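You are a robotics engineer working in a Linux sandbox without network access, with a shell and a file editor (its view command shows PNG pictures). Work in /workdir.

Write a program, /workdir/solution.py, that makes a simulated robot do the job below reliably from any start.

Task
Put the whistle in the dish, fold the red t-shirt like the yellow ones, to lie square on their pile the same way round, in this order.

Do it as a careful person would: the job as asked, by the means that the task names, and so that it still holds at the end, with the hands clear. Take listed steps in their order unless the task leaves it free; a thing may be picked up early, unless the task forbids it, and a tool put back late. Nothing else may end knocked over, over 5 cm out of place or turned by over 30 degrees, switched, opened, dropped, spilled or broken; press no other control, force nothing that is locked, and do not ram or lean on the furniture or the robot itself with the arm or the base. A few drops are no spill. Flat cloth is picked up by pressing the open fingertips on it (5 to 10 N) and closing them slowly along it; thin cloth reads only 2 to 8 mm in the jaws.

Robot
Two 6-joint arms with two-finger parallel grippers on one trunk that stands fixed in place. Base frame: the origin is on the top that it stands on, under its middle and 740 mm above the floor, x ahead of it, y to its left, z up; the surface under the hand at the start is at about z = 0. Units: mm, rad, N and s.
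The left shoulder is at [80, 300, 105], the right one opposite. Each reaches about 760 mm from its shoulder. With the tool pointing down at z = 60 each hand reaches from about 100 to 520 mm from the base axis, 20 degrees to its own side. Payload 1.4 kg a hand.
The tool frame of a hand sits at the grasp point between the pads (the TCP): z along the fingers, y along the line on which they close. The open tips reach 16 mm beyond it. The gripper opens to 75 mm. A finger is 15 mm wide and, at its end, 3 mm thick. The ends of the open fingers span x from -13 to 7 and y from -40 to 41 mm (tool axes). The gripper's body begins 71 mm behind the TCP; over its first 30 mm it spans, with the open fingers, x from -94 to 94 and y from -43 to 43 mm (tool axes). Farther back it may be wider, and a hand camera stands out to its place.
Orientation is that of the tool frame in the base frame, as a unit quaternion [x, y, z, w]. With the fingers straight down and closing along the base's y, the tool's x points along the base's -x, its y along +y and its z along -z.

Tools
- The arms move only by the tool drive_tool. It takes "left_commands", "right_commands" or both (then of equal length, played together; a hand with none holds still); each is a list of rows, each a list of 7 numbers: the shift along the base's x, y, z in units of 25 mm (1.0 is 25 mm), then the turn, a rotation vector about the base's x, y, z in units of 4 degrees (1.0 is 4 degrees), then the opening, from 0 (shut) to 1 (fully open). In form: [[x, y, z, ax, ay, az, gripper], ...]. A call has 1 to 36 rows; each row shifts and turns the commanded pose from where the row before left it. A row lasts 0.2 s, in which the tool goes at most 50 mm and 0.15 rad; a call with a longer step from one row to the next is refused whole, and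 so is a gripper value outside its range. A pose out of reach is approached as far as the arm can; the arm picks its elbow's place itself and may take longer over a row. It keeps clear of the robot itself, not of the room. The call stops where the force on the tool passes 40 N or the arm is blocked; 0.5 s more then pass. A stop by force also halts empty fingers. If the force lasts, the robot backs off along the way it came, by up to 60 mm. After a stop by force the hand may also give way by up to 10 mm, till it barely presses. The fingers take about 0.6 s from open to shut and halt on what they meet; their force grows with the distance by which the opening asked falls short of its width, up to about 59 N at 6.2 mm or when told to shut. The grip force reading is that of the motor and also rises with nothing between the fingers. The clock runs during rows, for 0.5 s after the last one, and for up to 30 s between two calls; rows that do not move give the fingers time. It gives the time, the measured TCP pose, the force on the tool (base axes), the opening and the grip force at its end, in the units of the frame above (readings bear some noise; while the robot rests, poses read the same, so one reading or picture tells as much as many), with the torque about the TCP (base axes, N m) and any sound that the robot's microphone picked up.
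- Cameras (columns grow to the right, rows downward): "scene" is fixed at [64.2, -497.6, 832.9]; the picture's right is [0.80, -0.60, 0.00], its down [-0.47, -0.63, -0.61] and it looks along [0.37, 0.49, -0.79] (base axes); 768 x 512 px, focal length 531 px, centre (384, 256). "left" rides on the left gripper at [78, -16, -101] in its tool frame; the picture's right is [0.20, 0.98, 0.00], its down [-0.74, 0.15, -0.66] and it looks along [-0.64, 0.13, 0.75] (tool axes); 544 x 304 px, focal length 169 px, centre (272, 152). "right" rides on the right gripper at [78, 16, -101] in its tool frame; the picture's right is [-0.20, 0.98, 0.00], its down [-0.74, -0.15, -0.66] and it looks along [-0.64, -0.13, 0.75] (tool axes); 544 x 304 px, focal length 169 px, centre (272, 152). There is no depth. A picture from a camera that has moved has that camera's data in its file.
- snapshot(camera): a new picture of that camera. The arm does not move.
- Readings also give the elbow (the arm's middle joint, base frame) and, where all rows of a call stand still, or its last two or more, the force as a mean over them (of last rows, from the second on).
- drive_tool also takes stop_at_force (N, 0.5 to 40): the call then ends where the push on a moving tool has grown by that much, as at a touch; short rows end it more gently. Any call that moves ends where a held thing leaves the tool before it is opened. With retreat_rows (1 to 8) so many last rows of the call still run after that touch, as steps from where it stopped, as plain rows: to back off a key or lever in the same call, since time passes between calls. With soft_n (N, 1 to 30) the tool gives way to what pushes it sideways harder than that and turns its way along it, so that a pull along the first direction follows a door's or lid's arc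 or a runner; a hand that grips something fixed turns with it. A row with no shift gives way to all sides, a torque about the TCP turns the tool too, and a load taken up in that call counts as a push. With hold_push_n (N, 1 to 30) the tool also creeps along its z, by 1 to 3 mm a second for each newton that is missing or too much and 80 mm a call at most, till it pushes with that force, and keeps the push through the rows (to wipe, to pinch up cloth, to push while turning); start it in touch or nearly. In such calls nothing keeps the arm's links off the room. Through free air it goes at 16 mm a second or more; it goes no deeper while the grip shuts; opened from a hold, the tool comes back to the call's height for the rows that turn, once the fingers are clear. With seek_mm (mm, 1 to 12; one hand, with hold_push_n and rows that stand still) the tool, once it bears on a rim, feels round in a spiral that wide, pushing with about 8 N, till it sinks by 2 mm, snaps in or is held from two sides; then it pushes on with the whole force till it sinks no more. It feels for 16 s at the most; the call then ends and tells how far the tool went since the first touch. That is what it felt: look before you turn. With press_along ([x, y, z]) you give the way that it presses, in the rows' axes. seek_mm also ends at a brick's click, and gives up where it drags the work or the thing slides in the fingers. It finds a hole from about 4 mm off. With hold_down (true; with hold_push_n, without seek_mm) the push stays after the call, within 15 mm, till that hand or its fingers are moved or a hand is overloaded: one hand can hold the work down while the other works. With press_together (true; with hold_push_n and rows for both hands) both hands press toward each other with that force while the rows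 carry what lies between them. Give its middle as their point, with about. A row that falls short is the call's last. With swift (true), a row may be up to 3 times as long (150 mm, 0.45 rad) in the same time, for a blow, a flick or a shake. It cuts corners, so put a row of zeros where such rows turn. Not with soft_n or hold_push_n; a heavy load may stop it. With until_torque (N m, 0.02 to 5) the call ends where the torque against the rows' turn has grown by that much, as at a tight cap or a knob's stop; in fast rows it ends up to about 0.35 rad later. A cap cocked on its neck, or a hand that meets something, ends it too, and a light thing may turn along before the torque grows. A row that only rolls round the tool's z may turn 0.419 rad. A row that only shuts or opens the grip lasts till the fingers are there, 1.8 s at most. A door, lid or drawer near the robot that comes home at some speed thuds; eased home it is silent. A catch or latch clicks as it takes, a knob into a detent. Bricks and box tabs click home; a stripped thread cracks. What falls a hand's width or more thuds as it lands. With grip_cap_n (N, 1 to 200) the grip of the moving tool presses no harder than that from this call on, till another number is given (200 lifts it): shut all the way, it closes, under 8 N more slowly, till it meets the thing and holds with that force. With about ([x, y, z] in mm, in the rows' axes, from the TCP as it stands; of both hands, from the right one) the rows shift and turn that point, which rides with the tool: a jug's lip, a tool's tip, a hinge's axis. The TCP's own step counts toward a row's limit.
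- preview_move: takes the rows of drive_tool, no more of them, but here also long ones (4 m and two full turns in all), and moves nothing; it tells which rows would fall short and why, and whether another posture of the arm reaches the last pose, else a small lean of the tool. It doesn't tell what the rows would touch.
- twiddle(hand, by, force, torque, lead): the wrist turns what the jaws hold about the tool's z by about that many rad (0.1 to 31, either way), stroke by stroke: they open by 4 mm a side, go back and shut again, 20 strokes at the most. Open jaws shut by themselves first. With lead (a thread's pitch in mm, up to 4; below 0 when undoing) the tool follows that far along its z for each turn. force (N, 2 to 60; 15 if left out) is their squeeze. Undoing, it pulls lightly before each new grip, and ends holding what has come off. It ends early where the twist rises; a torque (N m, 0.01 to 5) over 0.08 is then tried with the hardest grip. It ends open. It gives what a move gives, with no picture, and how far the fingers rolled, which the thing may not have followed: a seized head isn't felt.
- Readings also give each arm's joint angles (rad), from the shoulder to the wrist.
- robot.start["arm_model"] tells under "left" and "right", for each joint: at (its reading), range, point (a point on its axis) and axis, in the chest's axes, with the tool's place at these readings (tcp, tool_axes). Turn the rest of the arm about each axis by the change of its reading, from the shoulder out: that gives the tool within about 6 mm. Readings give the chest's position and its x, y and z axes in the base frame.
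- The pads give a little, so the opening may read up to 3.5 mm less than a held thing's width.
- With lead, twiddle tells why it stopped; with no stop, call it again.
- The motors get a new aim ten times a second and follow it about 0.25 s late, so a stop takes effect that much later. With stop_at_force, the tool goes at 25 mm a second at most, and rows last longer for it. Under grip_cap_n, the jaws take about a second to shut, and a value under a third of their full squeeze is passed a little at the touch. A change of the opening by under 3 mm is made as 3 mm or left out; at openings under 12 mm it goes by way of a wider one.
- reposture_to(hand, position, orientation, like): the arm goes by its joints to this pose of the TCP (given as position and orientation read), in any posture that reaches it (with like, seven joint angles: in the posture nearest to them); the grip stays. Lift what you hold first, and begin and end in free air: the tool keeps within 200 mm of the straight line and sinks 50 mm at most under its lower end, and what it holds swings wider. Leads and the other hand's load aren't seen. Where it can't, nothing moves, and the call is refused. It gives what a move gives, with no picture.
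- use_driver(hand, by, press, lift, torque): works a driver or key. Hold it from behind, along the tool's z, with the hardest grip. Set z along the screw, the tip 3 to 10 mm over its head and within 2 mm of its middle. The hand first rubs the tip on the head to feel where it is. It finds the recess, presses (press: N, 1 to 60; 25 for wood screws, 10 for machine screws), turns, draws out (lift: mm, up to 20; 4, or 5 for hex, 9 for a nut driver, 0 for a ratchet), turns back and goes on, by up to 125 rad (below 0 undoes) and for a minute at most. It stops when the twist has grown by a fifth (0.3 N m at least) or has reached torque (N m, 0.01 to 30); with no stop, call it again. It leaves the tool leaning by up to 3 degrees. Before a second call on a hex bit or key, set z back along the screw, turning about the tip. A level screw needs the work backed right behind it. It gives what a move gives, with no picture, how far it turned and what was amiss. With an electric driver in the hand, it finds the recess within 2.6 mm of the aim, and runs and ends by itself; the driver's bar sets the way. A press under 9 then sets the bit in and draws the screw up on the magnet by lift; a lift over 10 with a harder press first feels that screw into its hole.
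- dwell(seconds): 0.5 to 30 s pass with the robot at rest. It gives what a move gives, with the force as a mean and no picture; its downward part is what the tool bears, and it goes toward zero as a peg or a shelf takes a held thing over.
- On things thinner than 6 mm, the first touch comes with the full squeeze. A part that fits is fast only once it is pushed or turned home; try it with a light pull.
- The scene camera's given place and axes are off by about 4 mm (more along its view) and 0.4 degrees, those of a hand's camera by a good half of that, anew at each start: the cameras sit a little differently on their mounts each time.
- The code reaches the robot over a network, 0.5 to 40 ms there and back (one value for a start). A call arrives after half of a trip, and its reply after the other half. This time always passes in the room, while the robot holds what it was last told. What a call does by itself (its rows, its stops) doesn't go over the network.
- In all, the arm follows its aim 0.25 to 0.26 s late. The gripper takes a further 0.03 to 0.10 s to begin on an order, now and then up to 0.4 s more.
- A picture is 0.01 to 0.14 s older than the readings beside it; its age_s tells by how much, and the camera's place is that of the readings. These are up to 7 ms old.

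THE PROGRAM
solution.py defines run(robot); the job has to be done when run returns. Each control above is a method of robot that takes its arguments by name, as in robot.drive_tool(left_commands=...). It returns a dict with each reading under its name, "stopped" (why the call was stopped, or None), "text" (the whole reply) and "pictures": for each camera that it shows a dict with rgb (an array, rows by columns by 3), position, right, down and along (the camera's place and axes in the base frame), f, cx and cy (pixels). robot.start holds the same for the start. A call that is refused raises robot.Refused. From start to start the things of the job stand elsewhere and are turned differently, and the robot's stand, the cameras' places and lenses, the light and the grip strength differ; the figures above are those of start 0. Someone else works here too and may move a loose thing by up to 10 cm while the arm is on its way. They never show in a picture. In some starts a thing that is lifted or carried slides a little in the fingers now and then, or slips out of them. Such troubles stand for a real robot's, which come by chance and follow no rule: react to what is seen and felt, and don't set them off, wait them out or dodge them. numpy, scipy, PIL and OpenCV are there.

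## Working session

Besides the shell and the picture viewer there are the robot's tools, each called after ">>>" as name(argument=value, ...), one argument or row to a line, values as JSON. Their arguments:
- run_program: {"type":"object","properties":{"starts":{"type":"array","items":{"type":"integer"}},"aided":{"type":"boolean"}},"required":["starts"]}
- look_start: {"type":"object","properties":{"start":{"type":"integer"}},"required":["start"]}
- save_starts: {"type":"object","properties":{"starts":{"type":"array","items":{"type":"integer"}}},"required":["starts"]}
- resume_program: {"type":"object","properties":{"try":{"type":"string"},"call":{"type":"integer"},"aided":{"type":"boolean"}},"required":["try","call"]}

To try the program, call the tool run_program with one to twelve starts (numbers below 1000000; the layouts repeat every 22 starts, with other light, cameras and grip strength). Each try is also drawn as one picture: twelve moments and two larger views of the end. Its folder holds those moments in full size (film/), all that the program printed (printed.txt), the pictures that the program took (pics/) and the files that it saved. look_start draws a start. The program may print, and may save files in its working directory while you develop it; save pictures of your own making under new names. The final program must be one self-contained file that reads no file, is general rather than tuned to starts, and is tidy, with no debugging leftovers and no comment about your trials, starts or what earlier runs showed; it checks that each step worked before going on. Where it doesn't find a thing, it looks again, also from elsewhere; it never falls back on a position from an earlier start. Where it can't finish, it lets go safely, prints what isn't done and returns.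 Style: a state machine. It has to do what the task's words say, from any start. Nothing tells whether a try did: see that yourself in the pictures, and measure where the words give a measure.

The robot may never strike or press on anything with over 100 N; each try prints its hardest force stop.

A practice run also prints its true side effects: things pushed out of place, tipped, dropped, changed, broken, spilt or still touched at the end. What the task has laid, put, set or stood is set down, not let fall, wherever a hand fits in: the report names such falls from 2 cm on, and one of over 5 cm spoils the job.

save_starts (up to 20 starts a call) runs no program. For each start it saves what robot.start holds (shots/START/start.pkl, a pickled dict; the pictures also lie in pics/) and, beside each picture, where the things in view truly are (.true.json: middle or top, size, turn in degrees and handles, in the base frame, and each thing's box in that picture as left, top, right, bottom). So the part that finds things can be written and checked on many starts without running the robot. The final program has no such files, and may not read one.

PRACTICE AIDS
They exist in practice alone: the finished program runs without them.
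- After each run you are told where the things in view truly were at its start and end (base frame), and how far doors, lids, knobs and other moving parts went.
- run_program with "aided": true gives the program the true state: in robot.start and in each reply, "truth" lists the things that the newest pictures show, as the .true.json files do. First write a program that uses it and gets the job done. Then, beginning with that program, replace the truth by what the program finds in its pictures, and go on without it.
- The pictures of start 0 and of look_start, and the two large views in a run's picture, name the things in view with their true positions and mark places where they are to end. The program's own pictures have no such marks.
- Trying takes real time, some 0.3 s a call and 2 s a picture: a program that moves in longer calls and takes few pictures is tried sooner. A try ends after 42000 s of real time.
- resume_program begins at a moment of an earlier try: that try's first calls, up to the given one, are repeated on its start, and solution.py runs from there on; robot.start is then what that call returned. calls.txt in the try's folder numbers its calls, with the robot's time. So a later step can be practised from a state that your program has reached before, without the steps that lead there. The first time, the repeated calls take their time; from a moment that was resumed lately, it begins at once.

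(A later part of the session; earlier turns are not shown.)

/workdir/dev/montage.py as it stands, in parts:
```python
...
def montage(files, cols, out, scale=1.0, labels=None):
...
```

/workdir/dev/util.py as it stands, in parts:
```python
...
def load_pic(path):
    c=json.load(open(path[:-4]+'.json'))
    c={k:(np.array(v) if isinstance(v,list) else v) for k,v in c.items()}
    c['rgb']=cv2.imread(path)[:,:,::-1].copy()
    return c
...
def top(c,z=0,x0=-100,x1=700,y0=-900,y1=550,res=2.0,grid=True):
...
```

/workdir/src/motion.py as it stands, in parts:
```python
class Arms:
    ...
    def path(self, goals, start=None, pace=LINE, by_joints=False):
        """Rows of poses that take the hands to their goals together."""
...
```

```bash
cd /workdir; cat dev/exp5lib.py; cat dev/t_reg.py; cat dev/trace.py; cat dev/armmodel.py | head -30; cat dev/views.py; ls runs
```

```text
PARK={'left':vec(1.0,-.3,1.0,1.3,0,0),'right':vec(-1.0,-.3,1.0,1.3,0,0)}
def setup(robot):
    robot=Traced(robot); A=Arms(robot)
    A.plan.keep_off(np.array([[289+x,207+y,22] for x in (-90,-30,30,90) for y in (-70,0,70)]))
    return robot,A
def park(A,hands=HANDS):
    A.move({h:Pose(*A.kin[h].forward(PARK[h]),.5) for h in hands},pace=A.QUICK,by_joints=True)
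def pinch(A,T,g=.5,push=6,snap=True,rows=4):
    T={h:p._replace(grip=g) for h,p in T.items()}
    A.move({h:A.plan.raised(p,h,60*UP-30*p.axes[:,2]*vec(1,1,0)) for h,p in T.items()},pace=A.QUICK,by_joints=True)
    if snap:
        for h in T: A.robot.snapshot(camera=h)
    r=A.path({h:A.plan.raised(p,h,24*UP) for h,p in T.items()},pace=(25,.14)); r+=A.path(T,r[-1],pace=(8.1,.14))
    A.play(r)
    A.play([A.shifted(T,0.,g)]*3+[A.shifted(T,vec(1.,0,0)*(k%2),g*(1-k/rows)) for k in range(1,rows+1)]+[A.shifted(T,0.,0)],hold_push_n=push,press_along=[0,0,-1])
    A.preload={h:16 for h in T}
    if snap:
        for h in T: A.robot.snapshot(camera=h)
def arc(a,b,height,z1,n=6,z0=20):
    return [vec(*(a+(b-a)*(1-np.cos(t))/2)[:2],z0+(z1-z0)*t/np.pi+height*np.sin(t)) for t in np.linspace(0,np.pi,n+1)]
def release(A,hands,g=.45):
    A.set_grip(hands,g)
    lift(A,hands)
def lift(A,hands):
    P={h:A.pose(h) for h in hands}
    out={h:heading(A.kin[h].azimuth(p.position))*max(0,150-norm((p.position-A.kin[h].base)[:2])) for h,p in P.items()}
    A.move({h:A.plan.raised(p,h,-25*p.axes[:,2]+.4*out[h]) for h,p in P.items()},{h:A.plan.raised(p,h,-30*p.axes[:,2]+45*UP+out[h]) for h,p in P.items()},pace=(30,.14))
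def fold(A,moves,closing,z1=32,g=.5,hk=.4,z=22,step=40,weight=1.0):
    P={h:arc(vec(*a,0),vec(*b,0),hk*norm(vec(*a)-vec(*b)),z1,z0=z) for h,(a,b) in moves.items()}
    T,az,cost=A.plan.pinch({h:P[h][0] for h in moves},closing,{h:(P[h][-1],0) for h in moves},weight); log('fold',cost,az)
    stops=[A.plan.carry({h:P[h][k] for h in moves},az) for k in range(1,7)]
    pinch(A,T,g=g,snap=False,push=7)
    A.move(*stops,pace=(step,.14))
    release(A,list(moves),.35)
    park(A,list(moves)); A.robot.snapshot(camera='scene')
def relay(A,pl,pr,yc,L,x_end,speed=60,closing=None,g=.5,n=4):
    pl,pr=vec(*pl,22),vec(*pr,22); d=pl-pr; a0=bearing(d); w=norm(d)/2; c0=(pl+pr)/2; tw=wrap(np.pi/2-a0)
    T,az,cost=A.plan.pinch({'left':pl,'right':pr},a0+np.pi/2 if closing is None else closing,{h:(vec(x_end,yc+s*w,0),tw) for h,s in (('left',1),('right',-1))},.5); log('relay',cost,az)
    def both(c,s,w):
        return A.plan.carry({'left':c+heading(a0+tw*s)*w,'right':c-heading(a0+tw*s)*w},{h:az[h]+tw*s for h in HANDS})
    top=vec(400,yc,L+60)
    stops=[both(c0+(top-c0)*s,s,w-5) for s in (.15,.4,.7,1)]
    pinch(A,T,g=g)
    A.move(*stops,pace=(70,.25))
    for k in range(n):
        f=(A.read('right','force')[1]-A.read('left','force')[1])/2
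        if f>3: break
        P={h:A.pose(h) for h in HANDS}
        A.move({h:P[h]._replace(position=P[h].position+vec(0,12*s,0)) for h,s in (('left',1),('right',-1))})
    A.robot.snapshot(camera='scene')
    w=(A.pose('left').position[1]-A.pose('right').position[1])/2-3
    a=vec(x_end+L+25,yc,L+35); b=vec(x_end,yc,30)
    rows=A.through([both(a,1,w)],pace=(48,.2))
    rows+=A.through([both(a+(b-a)*s,1,w) for s in (.25,.5,.75,1)],rows[-1],pace=(speed,.25))
    A.play(rows)
    release(A,HANDS); park(A); A.robot.snapshot(camera='scene')
def fold2(A,moves,closing,z1=32,g=.5,hk=.35,z=22,step=40,weight=.6,lift_z=40):
    """moves: hand -> (pick, stretched, goal)"""
    P={h:arc(vec(*m,0),vec(*b,0),hk*norm(vec(*m)-vec(*b)),z1,z0=lift_z) for h,(a,m,b) in moves.items()}
    T,az,cost=A.plan.pinch({h:vec(*moves[h][0],z) for h in moves},closing,{h:(P[h][-1],0) for h in moves},weight); log('fold',cost,az)
    stops=[A.plan.carry({h:P[h][k] for h in moves},az) for k in range(7)]
    pinch(A,T,g=g,snap=False)
    A.move(stops[0],pace=(20,.14))
    A.robot.snapshot(camera='scene')
    A.move(*stops[1:],pace=(step,.14))
    A.robot.snapshot(camera='scene')
    release(A,list(moves))
    park(A,list(moves)); A.robot.snapshot(camera='scene')
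def stretch(A,moves,closing,g=.45,z=22,zl=50,weight=1.,n=4,push=7):
    T,az,cost=A.plan.pinch({h:vec(*moves[h][0],z) for h in moves},closing,None,weight); log('stretch',cost,az)
    pinch(A,T,g=g,snap=False,push=push)
    if min(A.width(h) for h in moves)<1: log('EMPTY'); return False
    G={h:vec(*moves[h][1],zl) for h in moves}; d=unit(G['left']-G['right'])
    A.move(A.plan.carry({h:at_height(T[h].position,zl) for h in moves},az),A.plan.carry(G,az),pace=(25,.14))
    for k in range(n):
        f=(A.read('right','force')-A.read('left','force'))@d/2
        if f>3: break
        G={h:G[h]+8*s*d for h,s in (('left',1),('right',-1))}
        A.move(A.plan.carry(G,az))
    A.robot.snapshot(camera='scene')
    A.move(A.plan.carry({h:at_height(G[h]-4*s*d,26) for h,s in (('left',1),('right',-1))},az),pace=(15,.14))
    release(A,list(moves),.35); park(A); A.robot.snapshot(camera='scene')
    return True
def page(A,moves,z1=28,g=.45,hk=.3,z=22,tip=.6,step=35,weight=1.5,push=7,closing=None,shot=True,n=6):
    """fold with the jaws closing along the move, the hand tipping over as it goes"""
    P={h:arc(vec(*a,0),vec(*b,0),hk*norm(vec(*a)-vec(*b)),z1,n=n,z0=z) for h,(a,b) in moves.items()}
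    d=unit(sum(P[h][-1]-P[h][0] for h in moves)*vec(1,1,0))
    T,az,cost=A.plan.pinch({h:P[h][0] for h in moves},bearing(d) if closing is None else closing,{h:(P[h][-1],0) for h in moves},weight); log('page',cost,az)
    stops=[]
    for k in range(1,n+1):
        C={h:(P[h][k],turn(A.plan.TILTS)@turn(np.cross(UP,d)*tip*min(1,k/(n-2)))@tool_frame(az[h]),norm(A.plan.TILTS)) for h in moves}
        picks,_=A.plan.choose(C); stops.append({h:Pose(P[h][k],C[h][1][i],0.) for h,i in picks.items()})
    pinch(A,T,g=g,snap=False,push=push)
    if min(A.width(h) for h in moves)<1: log('EMPTY'); raise Stuck('empty')
    A.move(*stops,pace=(step,.14))
    release(A,list(moves),.3)
    park(A,list(moves))
    if shot: A.robot.snapshot(camera='scene')
def tipped(A,pos,az,rot):
    C={h:(pos[h],turn(A.plan.TILTS)@turn(rot)@tool_frame(az[h]),norm(A.plan.TILTS)) for h in pos}
    picks,_=A.plan.choose(C); return {h:Pose(pos[h],C[h][1][i],0.) for h,i in picks.items()}
def tuck(A,pl,pr,sign,F=175,g=.45,tip=.5,back=.9,step=45,wide=4):
    P={'left':vec(*pl,22),'right':vec(*pr,22)}; e=unit(P['left']-P['right']); out=sign*np.cross(e,UP)
    T,az,cost=A.plan.pinch(P,bearing(out),None,1.5); log('tuck',cost,az)
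    W={'left':wide*e,'right':-wide*e}
    def at(s,tp): return tipped(A,{h:P[h]+W[h]+s*F*(UP-back*out)+4*UP for h in P},az,-np.cross(UP,out)*tp*-1)
    up=[at(.15,0),at(.5,0),at(1,0)]; down=[at(.5,tip/2),at(0,tip)]
    pinch(A,T,g=g,snap=False,push=7)
    if min(A.width(h) for h in P)<1: log('EMPTY'); raise Stuck('empty')
    A.move(*up,pace=(step,.14)); A.robot.snapshot(camera='scene')
    A.move(*down,pace=(step,.14))
    release(A,HANDS,.3); park(A); A.robot.snapshot(camera='scene')
def transfer(A,c,along,offs,pile,L=225,g=.45,push=7,step=45,edge=None):
    """c: middle of the fold line; along: bearing toward the collar; offs: hand -> offset along the line (+ = to be left)"""
    c=vec(*c,24); tw=wrap(np.pi-along)
    def pts(c,s,k=1): return {h:c+heading(along-np.pi/2+tw*s)*o*k for h,o in offs.items()}
    start=vec(pile[0]-97,pile[1],50+L+12); end=vec(pile[0]+102,pile[1],50+36)
    T,az,cost=A.plan.pinch(pts(c,0),along+np.pi/2,{h:(p,tw) for h,p in pts(start,1).items()},1.0); log('transfer',cost,az)
    top=at_height(c,L+75); over=start+vec(40,0,40)
    def at(c,s,tip=0): return tipped(A,pts(c,s,1.03),{h:A.kin[h].azimuth(p)+np.clip(wrap(az[h]+tw*s-A.kin[h].azimuth(p)),-1.9,1.9) for h,p in pts(c,s).items()},vec(0,tip,0))
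    up=[at(at_height(c,70),0),at(top,0)]
    go=[at(top+(over-top)*s+vec(50,0,0)*np.sin(np.pi*s),s) for s in (.25,.5,.75,1)]+[at(start,1)]
    down=[at(start+(end-start)*s,1,0) for s in (.15,.33,.66,1)]
    n=heading(along-np.pi/2); sweep(A,{h:c+n*np.sign(o)*edge for h,o in offs.items()},{h:-n*np.sign(o) for h,o in offs.items()},T)
    if min(A.width(h) for h in offs)<1: log('EMPTY'); raise Stuck('empty')
    A.play(A.path(up[0],pace=(step,.14)),slack=80); A.move(up[1],pace=(step,.14)); A.robot.snapshot(camera='scene')
    A.move(*go,pace=(35,.12)); A.robot.snapshot(camera='scene')
    A.move(*down,pace=(30,.14))
    release(A,list(offs),.3); park(A); A.robot.snapshot(camera='scene')
def scoop_rows(A,h,edge,inward,az,tilt,g,slide,start=10):
    """lower fingertip starts `start` outside the edge and slides inward along the table"""
    R=turn(np.cross(inward,UP)*tilt)@tool_frame(np.array(az),.25 if az==0 else 0.)
    side=R[:,1]*np.sign(-R[:,1]@inward)
    def tcp(tip,g): return tip-16*R[:,2]-side*(g*37.5+1.5)
    return R,tcp,side
def scoop(A,h,edge,inward,az,tilt,g,slide,start=10,push=3,z=8):
    edge=vec(*edge,z); R,tcp,side=scoop_rows(A,h,edge,inward,az,tilt,g,slide)
    t0=edge-start*inward
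    A.move({h:Pose(tcp(t0,g)+60*UP,R,g)},pace=A.QUICK,by_joints=True)
    r=A.path({h:Pose(tcp(t0,g)+20*UP,R,g)},pace=(25,.14)); r+=A.path({h:Pose(tcp(t0,g),R,g)},r[-1],pace=(8,.14)); A.play(r)
    P=A.pose(h); rows=[{h:P}]*3; p=P.position
    n=int(np.ceil(slide/8))
    for k in range(n): p=p+inward*slide/n; rows.append({h:Pose(p,R,g)})
    if n: A.play(rows,hold_push_n=push,press_along=[0,0,-1]); A.robot.snapshot(camera=h); P=A.pose(h); p=P.position; rows=[]
    return P,p,rows,side
def swivel(A,pl,pr,c1,tw,g=.35,z=32):
    pl,pr=vec(*pl,22),vec(*pr,22); d=pl-pr; a0=bearing(d); w=norm(d)/2; c0=at_height((pl+pr)/2,z); c1=vec(*c1,z)
    def pts(s): return {'left':c0+(c1-c0)*s+heading(a0+tw*s)*(w+3),'right':c0+(c1-c0)*s-heading(a0+tw*s)*(w+3)}
    T,az,cost=A.plan.pinch({'left':pl,'right':pr},a0,{h:(p,tw) for h,p in pts(1).items()},.3); log('swivel',cost,az)
    stops=[A.plan.carry(pts(s),{h:az[h]+tw*s for h in HANDS}) for s in np.linspace(0,1,7)]
    pinch(A,T,g=g,snap=False,push=6)
    if min(A.width(h) for h in HANDS)<1: log('EMPTY'); raise Stuck('empty')
    A.play(A.path(stops[0]),slack=80)
    A.move(*stops[1:],pace=(25,.12))
    release(A,HANDS,.25); park(A); A.robot.snapshot(camera='scene')
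def sweep(A,edges,inward,T,g=.55,start=10,follow=8,tilt=.1,push=5):
    """T: upright pinch poses; the outer finger starts outside the edge"""
    Q={}
    for h,p in T.items():
        R=turn(np.cross(inward[h],UP)*tilt)@p.axes
        Q[h]=Pose(at_height(edges[h],24)+inward[h]*(g*37.5-start)-16*R[:,2]*vec(1,1,0),R,g)
    A.move({h:A.plan.raised(p,h,60*UP-30*p.axes[:,2]*vec(1,1,0)) for h,p in Q.items()},pace=A.QUICK,by_joints=True)
    r=A.path({h:A.plan.raised(p,h,24*UP) for h,p in Q.items()},pace=(25,.14)); r+=A.path(Q,r[-1],pace=(8.1,.14)); A.play(r)
    for h in Q: A.robot.snapshot(camera=h)
    P={h:A.pose(h) for h in Q}
    A.play([P]*3+[{h:Pose(P[h].position+inward[h]*follow*min(k,4)/4,P[h].axes,g*max(0,1-k/4)) for h in Q} for k in range(1,6)],hold_push_n=push,press_along=[0,0,-1])
    A.preload={h:12 for h in Q}
    for h in Q: A.robot.snapshot(camera=h)
def grasp(A,T,S,g=.45,push=6):
    """T: pinch poses; S: hand -> (edge, inward, R, slide) scoops; both at once"""
    Q={h:p._replace(grip=g) for h,p in T.items()}; side={}
    for h,(edge,inw,R,slide) in S.items():
        side[h]=R[:,1]*np.sign(-R[:,1]@inw); Q[h]=Pose(vec(*edge,8)-12*inw-16*R[:,2]-side[h]*(.5*37.5+1.5),R,.5)
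    A.move({h:A.plan.raised(p,h,60*UP) for h,p in Q.items()},pace=A.QUICK,by_joints=True)
    r=A.path({h:A.plan.raised(p,h,22*UP) for h,p in Q.items()},pace=(25,.14)); r+=A.path(Q,r[-1],pace=(8.1,.14)); A.play(r)
    P={h:A.pose(h) for h in Q}; rows=[P]*3
    for k in range(1,6): rows.append({h:P[h]._replace(position=P[h].position+(S[h][1]*S[h][3]*k/5 if h in S else 0)) for h in Q})
    for k in (1,2,3,4,4): rows.append({h:Pose(rows[7][h].position+(side[h]*19*k/4 if h in S else vec(.3*k,0,0)),P[h].axes,Q[h].grip*(1-k/4)) for h in Q})
    A.play(rows,hold_push_n=push,press_along=[0,0,-1]); A.preload={h:12 for h in Q}
    if min(A.width(h) for h in Q)<1: log('EMPTY'); raise Stuck('empty')
def near_to(A,pos,R):
    C={h:(pos[h],turn(A.plan.TILTS)@R[h],norm(A.plan.TILTS)) for h in pos}
    picks,_=A.plan.choose(C); return {h:Pose(pos[h],C[h][1][i],0.) for h,i in picks.items()}
def let_go(A,hands,g=.3):
    A.set_grip(hands,g); lift(A,hands)
def fliplay(A,pl,edge_r,L,x_end,speed=60):
    Y=vec(0,1,0)
    T,az,cost=A.plan.pinch({'left':vec(*pl,22)},0.,None,1.5)
    grasp(A,T,{'right':(edge_r,Y,turn(vec(.7,0,0))@tool_frame(np.array(0.),.25),36)},push=5)
    P={h:A.pose(h) for h in HANDS}; R={h:P[h].axes for h in HANDS}; y={h:P[h].position[1]+s*8 for h,s in (('left',1),('right',-1))}
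    def both(x,z): return near_to(A,{h:vec(x,y[h],z) for h in HANDS},R)
    A.play(A.path(both(pl[0],70)),slack=80)
    A.move(both(pl[0],200),both(pl[0],L+50),pace=(70,.25)); A.robot.snapshot(camera='scene')
    a=vec(x_end+L+25,L+35); b=vec(x_end,30)
    rows=A.through([both(*a)],pace=(48,.2)); rows+=A.through([both(*(a+(b-a)*s)) for s in (.25,.5,.75,1)],rows[-1],pace=(speed,.25))
    A.play(rows); let_go(A,HANDS); park(A); A.robot.snapshot(camera='scene')
def turn_page(A,sleeve,hem,line,tip=.7,n=6):
    X=vec(1,0,0)
    T,az,cost=A.plan.pinch({'left':vec(*sleeve,22),'right':vec(hem[0]-12,hem[1],22)},0.,None,.8); log('page',cost,az)
    T['right']=T['right']._replace(axes=turn(np.cross(-X,UP)*.1)@T['right'].axes)
    grasp(A,T,{},g=.5,push=6)
    a={'left':vec(*sleeve,0),'right':vec(hem[0]-12,hem[1],0)}
    b={'left':vec(2*line-sleeve[0]+18,sleeve[1]+4,0),'right':vec(2*line-hem[0]+12,hem[1]-6,0)}
    P={h:arc(a[h],b[h],(.42 if h=='left' else .5)*norm(a[h]-b[h]),30,n=n,z0=24) for h in HANDS}
    stops=[tipped(A,{h:P[h][k] for h in HANDS},az,vec(0,-tip*min(1,k/(n-1)),0)) for k in range(1,n+1)]
    A.play(A.path(stops[0]),slack=80); A.move(*stops[1:],pace=(35,.14))
    let_go(A,HANDS); park(A); A.robot.snapshot(camera='scene')
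def plan_scoop(A,edges,inward,g=.5,start=12,best=.72,flips=(0,np.pi),later=None):
    tilt,lean,dev,flip=[a.ravel() for a in np.meshgrid(np.radians(np.arange(0,46,5)),np.radians(np.arange(-30,31,5)),np.radians(np.arange(-30,31,15)),flips)]
    C={};D={};S={}
    for h,e in edges.items():
        b=bearing(inward[h])+dev; d=heading(b)
        R=turn(np.cross(d,UP)*tilt[:,None])@tool_frame(b+np.pi/2+flip,lean)
        side=R[:,:,1]*np.sign(-np.einsum('ij,ij->i',R[:,:,1],d))[:,None]
        P=vec(*e[:2],8)-start*d-16*R[:,:,2]-side*(g*37.5+1.5)
        kin=A.kin[h]
        cost=np.abs(tilt-best)+np.abs(lean)+4*np.maximum(np.abs(lean)-.27,0)+np.abs(dev)+.15*np.abs(kin.inverse(P,R)[0][:,5])+(kin.inverse(P+60*UP,R)[1]<.05)*.3+(kin.inverse(P+40*d,R)[1]<.05)*.6
        if later: cost+=.5*np.maximum(np.abs(wrap(b+np.pi/2+flip+later[h][1]-kin.azimuth(later[h][0])))-1.75,0)
        C[h]=(P,R,cost); D[h]=d
    picks,cost=A.plan.choose(C)
    log('scoop',round(cost,2),{h:np.degrees([tilt[k],lean[k],dev[k],flip[k]]).round() for h,k in picks.items()})
    return {h:(edges[h][:2],D[h][k],C[h][1][k],36) for h,k in picks.items()},{h:bearing(D[h][k])+np.pi/2+flip[k] for h,k in picks.items()}
def hem_over(A,edge,goal,height=90,n=8):
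    Y=vec(0,1,0); h='right'
    S,az=plan_scoop(A,{h:vec(*edge,0)},{h:Y})
    grasp(A,{},S,push=5)
    a=at_height(A.pose(h).position,0); b=vec(*goal,0)
    P=arc(a,b,height,32,n=n,z0=30)
    stops=[tipped(A,{h:P[k]},az,vec(.7-1.3*k/n,0,0)) for k in range(1,n+1)]
    A.play(A.path(stops[0]),slack=80); A.move(*stops[1:4],pace=(35,.14)); A.robot.snapshot(camera='scene')
    A.move(*stops[4:],pace=(35,.14))
    let_go(A,[h]); park(A,[h]); A.robot.snapshot(camera='scene')
def air_fold(A,pl,pr,inward,x0,yc,dirs,L=385,hem=200,step=40):
    pl,pr=vec(*pl,0),vec(*pr,0); d=pl-pr; a0=bearing(d); tw=wrap(np.pi/2-a0); w=norm(d)/2-12
    S,az=plan_scoop(A,{'left':pl,'right':pr},dirs,later={h:(vec(x0+100,yc+s*w,0),tw) for h,s in (('left',1),('right',-1))})
    grasp(A,{},S,push=5); tw=wrap(np.pi/2-bearing(A.pose('left').position-A.pose('right').position))
    c0=at_height((A.pose('left').position+A.pose('right').position)/2,30); d=(A.pose('left').position-A.pose('right').position)*vec(1,1,0); a0=bearing(d); w=norm(d)/2+3
    def both(c,s,tip=.5,back=0.):
        e=heading(a0+tw*s)
        return near_to(A,{'left':c+e*w,'right':c-e*w},{h:turn(vec(0,back,0))@turn(np.cross(-k*vec(0,1,0),UP)*tip)@tool_frame(az[h]+tw*s) for h,k in (('left',1),('right',-1))})
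    top=c0+inward*150+UP*(L+25)
    A.play(A.path(both(c0+40*UP+10*inward,0)),slack=80)
    A.move(both(c0+200*UP+70*inward,0),both(top,0),pace=(step,.14)); A.robot.snapshot(camera='scene')
    a=vec(x0-20,yc,L+35)
    A.move(*[both(top+(a-top)*s,s) for s in (.33,.66,1)],pace=(30,.12)); A.robot.snapshot(camera='scene')
    b=vec(x0+hem+15,yc,L-hem+10); c=vec(x0+hem-(L-hem)+5,yc,42)
    A.move(*[both(a+(b-a)*s,1) for s in (.33,.66,1)],pace=(step,.14)); A.robot.snapshot(camera='scene')
    A.move(*[both(b+(c-b)*s+UP*20*np.sin(np.pi*s),1,.5+.3*s) for s in (.25,.5,.75,1)],pace=(step,.14))
    let_go(A,HANDS); park(A); A.robot.snapshot(camera='scene')
def grasp(A,T,S,g=.45,push=6):
    Q={h:p._replace(grip=g) for h,p in T.items()}; side={}; slide={}; follow={}
    for h,(edge,inw,R,depth) in S.items():
        side[h]=R[:,1]*np.sign(-R[:,1]@inw); Q[h]=Pose(vec(*edge,8)-12*inw-16*R[:,2]-side[h]*(.5*37.5+1.5),R,.5)
        slide[h]=depth*np.clip(-side[h][2]/.5-.25,0,1); follow[h]=(depth-slide[h])*inw+19*side[h]
    A.move({h:A.plan.raised(p,h,60*UP) for h,p in Q.items()},pace=A.QUICK,by_joints=True)
    r=A.path({h:A.plan.raised(p,h,22*UP) for h,p in Q.items()},pace=(25,.14)); r+=A.path(Q,r[-1],pace=(8.1,.14)); A.play(r)
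    P={h:A.pose(h) for h in Q}; rows=[P]*3
    for k in range(1,6): rows.append({h:P[h]._replace(position=P[h].position+(S[h][1]*slide[h]*k/5 if h in S else 0)) for h in Q})
    for k in (1,2,3,4,4): rows.append({h:Pose(rows[7][h].position+(follow[h]*k/4 if h in S else vec(.3*k,0,0)),P[h].axes,Q[h].grip*(1-k/4)) for h in Q})
    A.play(rows,hold_push_n=push,press_along=[0,0,-1]); A.preload={h:12 for h in Q}
    if min(A.width(h) for h in Q)<1: log('EMPTY'); raise Stuck('empty')
def hang_lay(A,pl,pr,pile,L=205,step=35):
    pl,pr=vec(*pl,0),vec(*pr,0); d=pl-pr; Y=vec(0,1,0)
    S,az=plan_scoop(A,{'left':pl,'right':pr},{'left':-unit(d),'right':unit(d)})
    grasp(A,{},S,push=5)
    c0=at_height((A.pose('left').position+A.pose('right').position)/2,30); d=(A.pose('left').position-A.pose('right').position)*vec(1,1,0); a0=bearing(d); w=norm(d)/2+3; tw=wrap(np.pi/2-a0)
    def both(c,s,tip=.5,back=0.):
        e=heading(a0+tw*s)
        return near_to(A,{'left':c+e*w,'right':c-e*w},{h:turn(vec(0,back,0))@turn(np.cross(-k*Y,UP)*tip)@tool_frame(az[h]+tw*s) for h,k in (('left',1),('right',-1))})
    top=c0+vec(-80,0,L+75)
    A.play(A.path(both(c0+40*UP,0)),slack=80)
    A.move(both(c0+vec(-30,0,130),.5),both(top,1),pace=(step,.14)); A.robot.snapshot(camera='scene')
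    a=vec(pile[0]-115+25,pile[1],50+L+25); b=vec(pile[0]+115-20,pile[1],50+40)
    A.move(*[both(top+(a-top)*s+vec(40,0,10)*np.sin(np.pi*s),1,.5,-.3*s) for s in (.33,.66,1)],pace=(30,.12)); A.robot.dwell(seconds=.5); A.robot.snapshot(camera='scene')
    A.move(*[both(a+(b-a)*s,1,.5+.25*s,-.3*(1-s)) for s in (.15,.33,.66,1)],pace=(step,.14))
    let_go(A,HANDS); park(A); A.robot.snapshot(camera='scene')
exec(open('/workdir/dev/lib.py').read())
import time
def mkpic(f,s,cam):
    B=[KIN[h].balls(KIN[h].from_readings(s[h+'_joint angles'])) for h in HANDS]; R=[Kinematics.RADII]*2; g=None
    if cam!='scene':
        k=HANDS.index(cam); B[k]=B[k][:12]; R[k]=R[k][:12]
        ax=Rotation.from_quat(s[cam+'_orientation']).as_matrix(); w=s[cam+'_gripper_width']/2
        pts=np.array([(x,sg*y,z) for sg in (-1,1) for x,y,z in ((8,w+4,18),(-14,w+4,18),(-2,w+22,-62),(-80,w+30,-55),(-10,62,-75),(-10,55,-105),(-80,55,-130))])
        g=np.array(s[cam+'_position'])+pts@ax.T
    pole=np.array([[0,0,z] for z in range(30,900,25)])
    return Picture(load_pic(f),np.vstack(B+[pole]),np.concatenate(R+[np.where(pole[:,2]<130,45,18)]),g)
ims=[]
for run in ('007_start3','007_start8','007_start9','007_start26'):
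    fs=sorted(glob.glob(f'runs/{run}/pics/*.png')); fs=[f for f in fs if '000_' not in f]
    st=[json.load(open(f)) for f in sorted(glob.glob(f'runs/{run}/state_*.json'))]
    ref=None
    for f,s in list(zip(fs,st))[:16]:
        cam=f[:-4].split('_')[-1]; p=mkpic(f,s,cam); n=table_colour(p)
        if cam=='scene':
            ref=View(p,TABLE,0,n)
            if '002' in f: ims.append(disp(np.uint8(np.dstack([grain(ref)[0]*2500+128]*3))))
            continue
        if n is None or int(f.split('/')[-1][:3]) not in (15,16,18,19,21,22): continue
        t=time.time(); print(f,n.round(2)); R=register(p,n,ref); print('  ',None if R is None else 'ok',round(time.time()-t,2))
        if '019' in f or '018' in f:
            if R is not None: p.axes=p.axes@R.T
            ims.append(disp(np.uint8(np.dstack([grain(View(p,TABLE,0,n))[0]*2500+128]*3))))
        if run=='007_start3' and ('016' in f or '015' in f): cv2.imwrite(f'/tmp/{cam}.png',np.where(p.clear[...,None]>0,p.rgb,p.rgb//2+np.uint8([0,100,0]))[...,::-1])
montage(ims[:9]+[cv2.resize(cv2.imread(f'/tmp/{c}.png'),(520,256)) for c in HANDS],3,'dev/m1.png',1,['']*11)

# ---- development only: logs every call and saves the readings with each picture
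import time as _time, builtins as _b, json as _json, pickle as _pickle
_LOG=[]
def log(*a):
    if not _LOG: _LOG.append(open('log.txt','w'))
    _b.print(*a,file=_LOG[0],flush=True)
class Traced:
    def __init__(self,robot):
        self.r=robot; self.start=dict(robot.start); self.Refused=robot.Refused; self.w0=_time.time(); self.n=0; self.shots=0
        if 'left_position' not in self.start: self.start.update(robot.dwell(seconds=0.5))
        self.start.setdefault('arm_model',ARM_MODEL); self.last=self.start; self.truth=self.start.get('truth')
    def __getattr__(self,name):
        def call(**k):
            r=getattr(self.r,name)(**k); self.n+=1
            if r.get('truth'): self.truth=r['truth']
            if name=='preview_move':
                if 'short' in r['text']: log('   preview:',r['text'].replace('\n',' / ')[:200])
            elif name=='snapshot':
                self.shots+=1
                _json.dump({k_:v for k_,v in self.last.items() if k_ not in ('pictures','text','arm_model','truth')}|{'truth':self.truth,'camera':k['camera']},open(f'state_{self.shots:03d}.json','w'))
                s=self.shirt()
                log(f"[{self.n}] snap {self.shots} {k['camera']}",{a:s[a] for a in ('own_corners','neck','lies_open','top_z') if a in s} if s and k['camera']=='scene' else '')
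            else:
                self.last=r; hs=[h for h in HANDS if h+'_commands' in k] or HANDS
                extra=[l[:160] for l in r['text'].split('\n') if not l.startswith(('left_','right_','time','chest')) and 'joints allow' not in l]
                log(f"[{self.n}] w{_time.time()-self.w0:.0f} t{r['time']}",*[f"| {h[0]} {np.round(r[h+'_position']).astype(int).tolist()} F{np.round(r[h+'_force']).astype(int).tolist()} w{r[h+'_gripper_width']} g{r[h+'_grip_force']:.0f}" for h in hs],r['stopped'] or '',*extra)
            return r
        return call
    def shirt(self):
        for t in self.truth or []:
            if t['name']=='red t-shirt': return t
ARM_MODEL={'left': {'point': [[60.0, 300.0, -40.9], [80.0, 299.8, 0.0], [80.0, 299.8, 0.0], [193.2, 298.7, 238.5], [444.9, 296.3, 254.5], [483.8, 295.9, 180.1], [443.9, 296.1, 145.2]], 'range': [[-2.58309, 3.01942], [-1.53589, 2.05949], [0.0, 0.0], [0.03491, 3.05433], [-1.53589, 1.53589], [0.03491, 3.10669], [-2.05949, 2.05949]]}, 'right': {'point': [[60.0, -300.0, -40.9], [80.0, -299.8, 0.0], [80.0, -299.8, 0.0], [197.0, -298.5, 236.7], [448.8, -295.9, 251.9], [485.9, -295.5, 176.7], [445.3, -295.7, 142.7]], 'range': [[-2.58309, 3.01942], [-1.53589, 2.05949], [0.0, 0.0], [0.03491, 3.05433], [-1.53589, 1.53589], [0.03491, 3.10669], [-2.05949, 2.05949]]}}
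LAYOUTS={(394, -366): 0, (316, -334): 1, (371, -285): 2, (318, -468): 3, (401, -391): 4, (437, -344): 5, (355, -298): 6, (384, -338): 7, (363, -368): 8, (304, -411): 9, (339, -436): 10, (372, -365): 11, (373, -298): 12, (383, -329): 13, (352, -320): 14, (409, -349): 15, (303, -384): 16, (416, -367): 17, (360, -314): 18, (407, -368): 19, (366, -228): 20, (359, -272): 21}
import sys; sys.path[:0]=['/workdir/src','/workdir/dev']
from base import *; from armmodel import ARM_MODEL
CAM={'left':(vec(78,-16,-100.3),vec(.203,.979,0),vec(-.643,.133,.754)),'right':(vec(77.7,14.8,-100.5),vec(-.203,.979,0),vec(-.643,-.133,.754))}
def cam(h,p,R):
    o,r,a=CAM[h]; return p+R@o,R@r,R@np.cross(a,r),R@a
def visible(h,p,R,P):
    o,r,d,a=cam(h,p,R); D=P-o; z=D@a; u=272+169*(D@r)/z; v=152+169*(D@d)/z
    ok=(z>0)&(u>5)&(u<539)&(v>5)&(v<299)
    cx=272
    ok&=~((v>112)&(abs(u-cx)<20+ (v-112)*1.3)&(abs(u-cx)<150))
    dist=np.linalg.norm(D,axis=1); sinel=-D[:,2]/dist
    return ok, sinel, dist
if __name__=='__main__':
    X,Y=np.meshgrid(np.linspace(110,540,9),np.linspace(-520,20,11)); P=np.stack([X.ravel(),Y.ravel(),0*X.ravel()],1)
    rng=np.random.default_rng(0)
    for h in HANDS:
        k=Kinematics(h,ARM_MODEL[h]); res=[]
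        for i in range(60000):
            q=rng.uniform(k.low+.06,k.high-.06); q[0]=rng.uniform(-1.7,1.7); q[2]=rng.uniform(k.low[2]+.06,2)
            pts,R=k.links(q)
            if pts[-1][2]<150: continue
            ok,se,dist=visible(h,pts[-1],R,P)
            res.append((np.mean(ok*np.clip(se,0,1)**1.5),ok.mean(),q,pts[-1],cam(h,pts[-1],R)[0],R[:,2]))
        res.sort(key=lambda x:-x[0])
        for r in res[:8]: print(h,round(r[0],2),round(r[1],2),r[2].round(2),r[3].round(),r[4].round(),r[5].round(2))
003_start4
004_start4
005_start20
005_start27
005_start4
006_start16
006_start20
006_start21
006_start22
006_start24
006_start27
006_start28
006_start29
006_start37
006_start39
006_start4
006_start8
007_start26
007_start3
007_start8
007_start9
008_start4
009_start0
009_start1
009_start2
009_start3
010_start4
011_start4
012_start4
013_start4
014_start4
015_start4
016_start4
017_start4
018_start4
019_start4
020_start4
021_start4
022_start4
023_start4
024_start4
025_start4
026_start4
027_start4
028_start4
029_start4
030_start4
031_start4
032_start4
033_start4
034_start4
035_start4
036_start4
037_start4
```

View /workdir/start0/pics/000_scene.png

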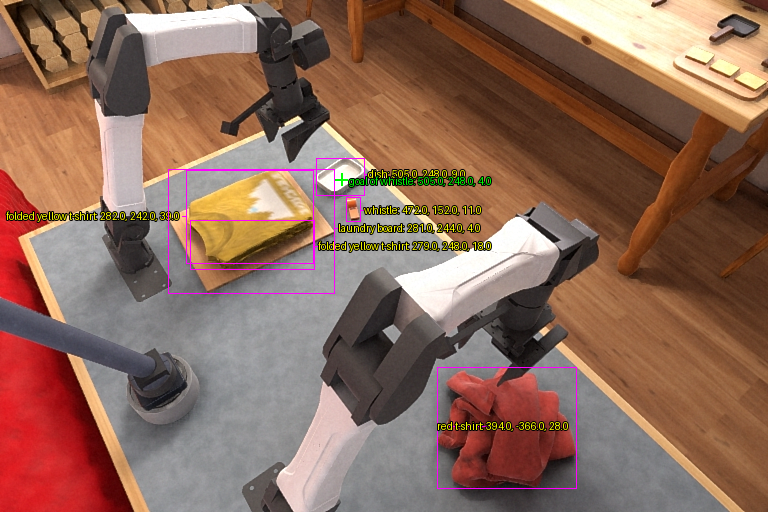

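```bash
cd /workdir; cat dev/show.py dev/montage.py; cat dev/exp3.py | head -80; cat dev/exp2.py | head -80; for r in 010 011 012 013 014 015 016 017 018; do echo == $r; grep -c . runs/${r}_start4/log.txt; ls runs/${r}_start4/pics | tr '\n' ' '; done; cat shots/4/pics/000_scene.true.json
```

```text
import sys; sys.path.insert(0,'/workdir/dev')
from util import *
# raw scene pictures while holding, rectified when the hands are free
run=sys.argv[1]; fs=sorted(glob.glob(f'/workdir/runs/{run}/pics/*_scene.png'))
if fs[0].endswith('000_scene.png'): fs=fs[1:]
st=[json.load(open(f)) for f in sorted(glob.glob(f'/workdir/runs/{run}/state_*.json'))]; st=[s for s in st if s['camera']=='scene']
fs=fs[-len(st):]; ims=[]; box=eval(os.environ.get('BOX','(80,620,-560,90)'))
for f,s in zip(fs,st):
    c=load_pic(f)
    if min(s['left_gripper_width'],s['right_gripper_width'])<20: ims.append(cv2.resize(c['rgb'][:,30:-120,::-1],(500,415),interpolation=cv2.INTER_AREA))
    else: ims.append(cv2.resize(top(c,z=float(os.environ.get('Z',10)),x0=box[0],x1=box[1],y0=box[2],y1=box[3],res=(box[3]-box[2])/500),(500,415)))
montage(ims,min(3,len(ims)),'/workdir/dev/m0.png',1,[os.path.basename(f)[:3] for f in fs])
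import sys, cv2, numpy as np
def montage(files, cols, out, scale=1.0, labels=None):
    ims=[]
    for i,f in enumerate(files):
        im=cv2.imread(f) if isinstance(f,str) else f
        if scale!=1: im=cv2.resize(im,None,fx=scale,fy=scale,interpolation=cv2.INTER_AREA if scale<1 else cv2.INTER_CUBIC)
        im=im.copy()
        if labels is not None: cv2.putText(im,str(labels[i]),(5,20),0,0.6,(0,255,255),2)
        ims.append(im)
    h=max(i.shape[0] for i in ims); w=max(i.shape[1] for i in ims)
    rows=(len(ims)+cols-1)//cols
    M=np.zeros((rows*h,cols*w,3),np.uint8)
    for i,im in enumerate(ims):
        r,c=divmod(i,cols); M[r*h:r*h+im.shape[0],c*w:c*w+im.shape[1]]=im
    cv2.imwrite(out,M)
def lay(b,yl,yr,x0,x1,z0,step,z1=30):
    legs=[]
    def pose(h,x,z):
        p=vec(x,yl if h=='left' else yr,z); return (p,b.best(h,p,leans=np.radians(np.arange(20,131,5)),want=.1),0)
    b.go([({h:pose(h,x0,z0+50) for h in HANDS},dict(joint=True))],'start')
    b.snap('scene')
    for s in np.linspace(0,1,5):
        legs.append(({h:pose(h,x0+(x1-x0)*s,z0+(z1-z0)*s) for h in HANDS},dict(step=step,ang=.4)))
    b.go(legs,'lay',swift=True)
    b.snap('scene')
    b.setgrip({h:.4 for h in HANDS})
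    b.go([({h:(b.cmd[h][0]-b.cmd[h][1][:,2]*60+UP*40,b.cmd[h][1],None) for h in HANDS},{})],'off')
    look(b)

def run(robot):
    b=Bot(robot)
    s=b.shirt(); c=np.array(s['centre']); oc=np.array(s['own_corners']); n=layout(b)
    kind,step={20:('hem',45),5:('hem',90),6:('hem',135),2:('hem',65),4:('side',45),0:('side',90),15:('side',60),17:('side',130),8:('chain',50),7:('chain',90),16:('chain',50),21:('chain',90)}[n]
    print(n,kind,step)
    look(b)
    if kind=='chain': p=c+vec(0,0,35)
    else:
        p=oc[0]+unit((c-oc[0])*vec(1,1,0))*3; p[2]=oc[0][2]+3
    R=b.best('right',p+vec(0,0,100))
    L=tool_frame(-0.9,np.radians(50)); pl=b.kin['left'].base+heading(-0.7)*250+vec(0,0,250)
    b.go([({'right':(p+vec(0,0,110),R,0.4),'left':(pl,L,0.5)},FAST)],'over',swift=True)
    b.go([({'right':(p,R,0.4)},{})],'down')
    b.setgrip({'right':0},grip_cap_n=200)
    if kind=='chain':
        for it in range(3):
            p,R=b.cmd['right']
            last=it==2
            y0,y1=(-30,-560) if last else (-450,40)
            top=vec(330,y0,560); Rt=b.best('right',top)
            b.go([({'right':(p+vec(0,0,80),R,0)},{}),({'right':(top,Rt,0)},FAST)],'lift',swift=True)
            b.snap('scene')
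            z0=560-min(min(q[2] for q in b.shirt()['own_corners']),b.shirt()['neck'][2])
            legs=[]
            for s in np.linspace(0,1,5):
                q=vec(330,y0+(y1-y0)*s,z0+(40-z0)*s); legs.append(({'right':(q,b.best('right',q,leans=np.radians(np.arange(20,131,5)),want=.1),0)},dict(step=step,ang=.4)))
            b.go(legs,'lay',swift=True)
            b.setgrip({'right':.5})
            b.go([({'right':(b.cmd['right'][0]+UP*100,b.cmd['right'][1],None)},dict(joint=True))],'off')
            pics=look(b)
            P=xred(pics[0]); d=vec(0,np.sign(y0-y1))
            tip=P[np.argmax(P@d)]; near=P[np.linalg.norm(P-tip,axis=1)<30].mean(0)
            print('tip',tip,near)
            if it==1: break
            q=vec(*near,15)
            pinch(b,{'right':(q,b.best('right',q+UP*70))})
        return
    top=vec(380,-120,620); Rt=b.best('right',top)
    b.go([({'right':(p+vec(0,0,100),R,0)},{}),({'right':(top,Rt,0)},FAST)],'lift',swift=True)
    robot.dwell(seconds=1); b.n+=1
    b.snap('scene','left')
    j=1 if kind=='hem' else 3
    q=np.array(b.shirt()['own_corners'][j]); q[2]+=8
    Rl=b.best('left',q,leans=np.radians([80,90,70,100,60,50,40]))
    b.go([({'left':(q-Rl[:,2]*90,Rl,0.7)},FAST)],'pre',swift=True)
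    b.snap('scene','left')
    q=np.array(b.shirt()['own_corners'][j]); q[2]+=8
    b.go([({'left':(q+Rl[:,2]*3,Rl,0.7)},{})],'in')
    b.snap('left')
    b.setgrip({'left':0},grip_cap_n=200)
    yc=-110 if kind=='hem' else -220
    w=130 if kind=='hem' else 170
    for k in range(8):
        pr=vec(380,yc-w,500); pl=vec(380,yc+w,500)
        b.go([({'right':(pr,b.best('right',pr),0),'left':(pl,b.best('left',pl),0)},dict(joint=True))],'spread')
        F=(b.r['right_force'][1]-b.r['left_force'][1])/2
        if F>4: break
        w+=15
    b.snap('scene')
    w=(b.pose('left')[0][1]-b.pose('right')[0][1])/2+3
    if kind=='hem': lay(b,yc+w,yc-w,600,170,400,step)
    else: lay(b,yc+w,yc-w,580,150,400,step)
def run(robot):
    b=Bot(robot)
    s=b.shirt(); c=np.array(s['centre'])
    var={401:0,366:1,437:2}[int(c[0])]
    oc=np.array(s['own_corners'])
    a,bb={0:(0,1),1:(3,2),2:(0,3)}[var]
    p=oc[a].copy(); d=unit((c-p)*vec(1,1,0))
    p=p+d*12; p[2]=max(p[2]-8,16)
    R=b.best('right',p+vec(0,0,100))
    L=tool_frame(-0.9,np.radians(50)); pl=b.kin['left'].base+heading(-0.9)*330+vec(0,0,250)
    b.go([({'right':(p+vec(0,0,110),R,0.5),'left':(pl,L,0.5)},dict(joint=True))],'over')
    b.snap('right')
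    b.go([({'right':(p,R,0.5)},{})],'down')
    if var==0: b.setgrip({'right':0})
    elif var==1: b.setgrip({'right':0},grip_cap_n=200)
    else: b.go([({'right':(p+vec(0,0,-1),R,0)},dict(n=5))],'shut')
    top=vec(380,-120,640); Rt=b.best('right',top)
    b.go([({'right':(p+vec(0,0,100),R,0)},{}),({'right':(top,Rt,0)},dict(joint=True,step=90,ang=.3))],'lift',swift=True)
    b.snap('scene','left')
    q=np.array(b.shirt()['own_corners'][bb])
    q[2]=max(q[2]+12,25)
    Rl=b.best('left',q,leans=np.radians([80,70,60,50,40]))
    b.go([({'left':(q-Rl[:,2]*110,Rl,0.8)},dict(joint=True,step=90,ang=.3))],'pre',swift=True)
    b.snap('scene','left')
    q=np.array(b.shirt()['own_corners'][bb]); q[2]=max(q[2]+12,25)
    b.go([({'left':(q+Rl[:,2]*10,Rl,0.8)},{})],'in')
    b.snap('left')
    b.setgrip({'left':0})
    b.snap('left')
    w={0:150,1:230,2:260}[var]
    pr=vec(370,-130-w,520); pl=vec(370,-130+w,520)
    b.go([({'right':(pr,b.best('right',pr),0),'left':(pl,b.best('left',pl),0)},dict(joint=True))],'spread')
    b.snap('scene')
    for k in range(4):
        F=b.r['right_force'][1]-b.r['left_force'][1]
        pr=pr-vec(0,12,0); pl=pl+vec(0,12,0)
        b.go([({'right':(pr,b.cmd['right'][1],0),'left':(pl,b.cmd['left'][1],0)},{})],'wider')
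        b.snap('scene')
== 010
3
== 011
22
039_left.json 039_left.png 040_right.json 040_right.png 045_left.json 045_left.png 046_right.json 046_right.png 053_scene.json 053_scene.png 055_scene.json 055_scene.png 059_scene.json 059_scene.png == 012
18
065_left.json 065_left.png 066_right.json 066_right.png 070_left.json 070_left.png 071_right.json 071_right.png 075_scene.json 075_scene.png 081_scene.json 081_scene.png == 013
16
087_left.json 087_left.png 088_right.json 088_right.png 092_left.json 092_left.png 093_right.json 093_right.png 099_scene.json 099_scene.png == 014
4
106_scene.json 106_scene.png == 015
19
065_left.json 065_left.png 066_right.json 066_right.png 071_left.json 071_left.png 072_right.json 072_right.png 077_scene.json 077_scene.png 083_scene.json 083_scene.png == 016
13
092_scene.json 092_scene.png 094_scene.json 094_scene.png 098_scene.json 098_scene.png == 017
16
096_scene.json 096_scene.png 102_scene.json 102_scene.png == 018
19
095_scene.json 095_scene.png 105_scene.json 105_scene.png {"time_s": 0.0, "things": [{"name": "whistle", "centre": [488.0, 130.0, 11.0], "size": [51.0, 18.0, 22.0], "yaw": 105.0, "tilt": 0, "foot_top_z": [0.0, 22.0], "box": [485, 335, 516, 358]}, {"name": "dish", "top": [506.0, 265.0, 4.0], "size": [88.0, 58.0], "yaw": -18.0}, {"name": "red t-shirt", "centre": [401.0, -391.0, 28.0], "corners": [[304.0, -447.0, 2.0], [491.0, -460.0, 11.0], [480.0, -335.0, 22.0], [341.0, -299.0, 9.0]], "top_z": 85.0, "own_corners": [[405.0, -331.0, 36.0], [426.0, -384.0, 1.0], [391.0, -445.0, 1.0], [363.0, -290.0, 15.0]], "lies_open": 0.2, "neck": [341.0, -391.0, 2.0], "box": [145, 298, 258, 388]}, {"name": "dish", "centre": [506.0, 265.0, 9.0], "size": [100.0, 70.0, 18.0], "yaw": -18.0, "tilt": 0, "foot_top_z": [0.0, 18.0], "box": [558, 323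, 602, 371]}, {"name": "folded yellow t-shirt", "centre": [289.0, 207.0, 39.0], "size": [189.0, 229.0, 21.0], "yaw": 91.0, "tilt": 0, "foot_top_z": [29.0, 50.0], "box": [458, 226, 574, 300]}, {"name": "folded yellow t-shirt", "centre": [285.0, 209.0, 18.0], "size": [189.0, 229.0, 21.0], "yaw": 90.0, "tilt": 0, "foot_top_z": [6.0, 30.0], "box": [459, 244, 573, 309]}, {"name": "laundry board", "centre": [288.0, 208.0, 4.0], "size": [220.0, 270.0, 8.0], "yaw": 91.0, "tilt": 0, "foot_top_z": [0.0, 8.0], "box": [444, 228, 591, 326]}]}ls: cannot access 'runs/010_start4/pics': No such file or directory
```

```bash
cd /workdir; for r in 008 011 012 015 016 017 018 019 020 021 022 023 024 025 026 027 028 029; do echo "== $r: $(head -1 runs/${r}_start4/calls.txt | cut -c1-100) | $(ls runs/${r}_start4/pics | grep scene.png | tr '\n' ' ')"; done; cat > /tmp/seq.py <<'E'
import sys; sys.path.insert(0,'/workdir/dev')
from util import *
ims=[];lab=[]
for r in ('008','011','012','015','028','029'):
    fs=sorted(glob.glob(f'/workdir/runs/{r}_start4/pics/*_scene.png'))
    for f in (fs[-4:] if r=='008' else fs[-1:]):
        ims.append(top(load_pic(f),z=5,x0=60,x1=620,y0=-640,y1=120,res=1.6)); lab.append(r+os.path.basename(f)[:3])
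montage(ims,3,'/workdir/dev/m1.png',1,lab)
E
python3 /tmp/seq.py
```

```text
== 008: 1 3.5 s drive_tool | 046_scene.png 050_scene.png 058_scene.png 062_scene.png 073_scene.png 
== 011: 1 3.5 s drive_tool | 053_scene.png 055_scene.png 059_scene.png 
== 012: 1 3.5 s drive_tool | 075_scene.png 081_scene.png 
== 015: 1 3.5 s drive_tool | 077_scene.png 083_scene.png 
== 016: 1 3.5 s drive_tool | 092_scene.png 094_scene.png 098_scene.png 
== 017: 1 3.5 s drive_tool | 096_scene.png 102_scene.png 
== 018: 1 3.5 s drive_tool | 095_scene.png 105_scene.png 
== 019: 1 3.5 s drive_tool | 095_scene.png 105_scene.png 
== 020: 1 3.5 s drive_tool | 069_scene.png 075_scene.png 081_scene.png 087_scene.png 
== 021: 1 3.5 s drive_tool | 069_scene.png 080_scene.png 091_scene.png 097_scene.png 
== 022: 1 3.5 s drive_tool | 
== 023: 1 3.5 s drive_tool | 
== 024: 1 3.5 s drive_tool | 099_scene.png 101_scene.png 107_scene.png 
== 025: 1 3.5 s drive_tool | 100_scene.png 111_scene.png 124_scene.png 
== 026: 1 3.5 s drive_tool | 102_scene.png 
== 027: 1 3.5 s drive_tool | 102_scene.png 104_scene.png 110_scene.png 
== 028: 1 3.5 s drive_tool | 071_scene.png 077_scene.png 
== 029: 1 3.5 s drive_tool | 091_scene.png ls: cannot access 'runs/022_start4/pics': No such file or directory
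ls: cannot access 'runs/023_start4/pics': No such file or directory
```

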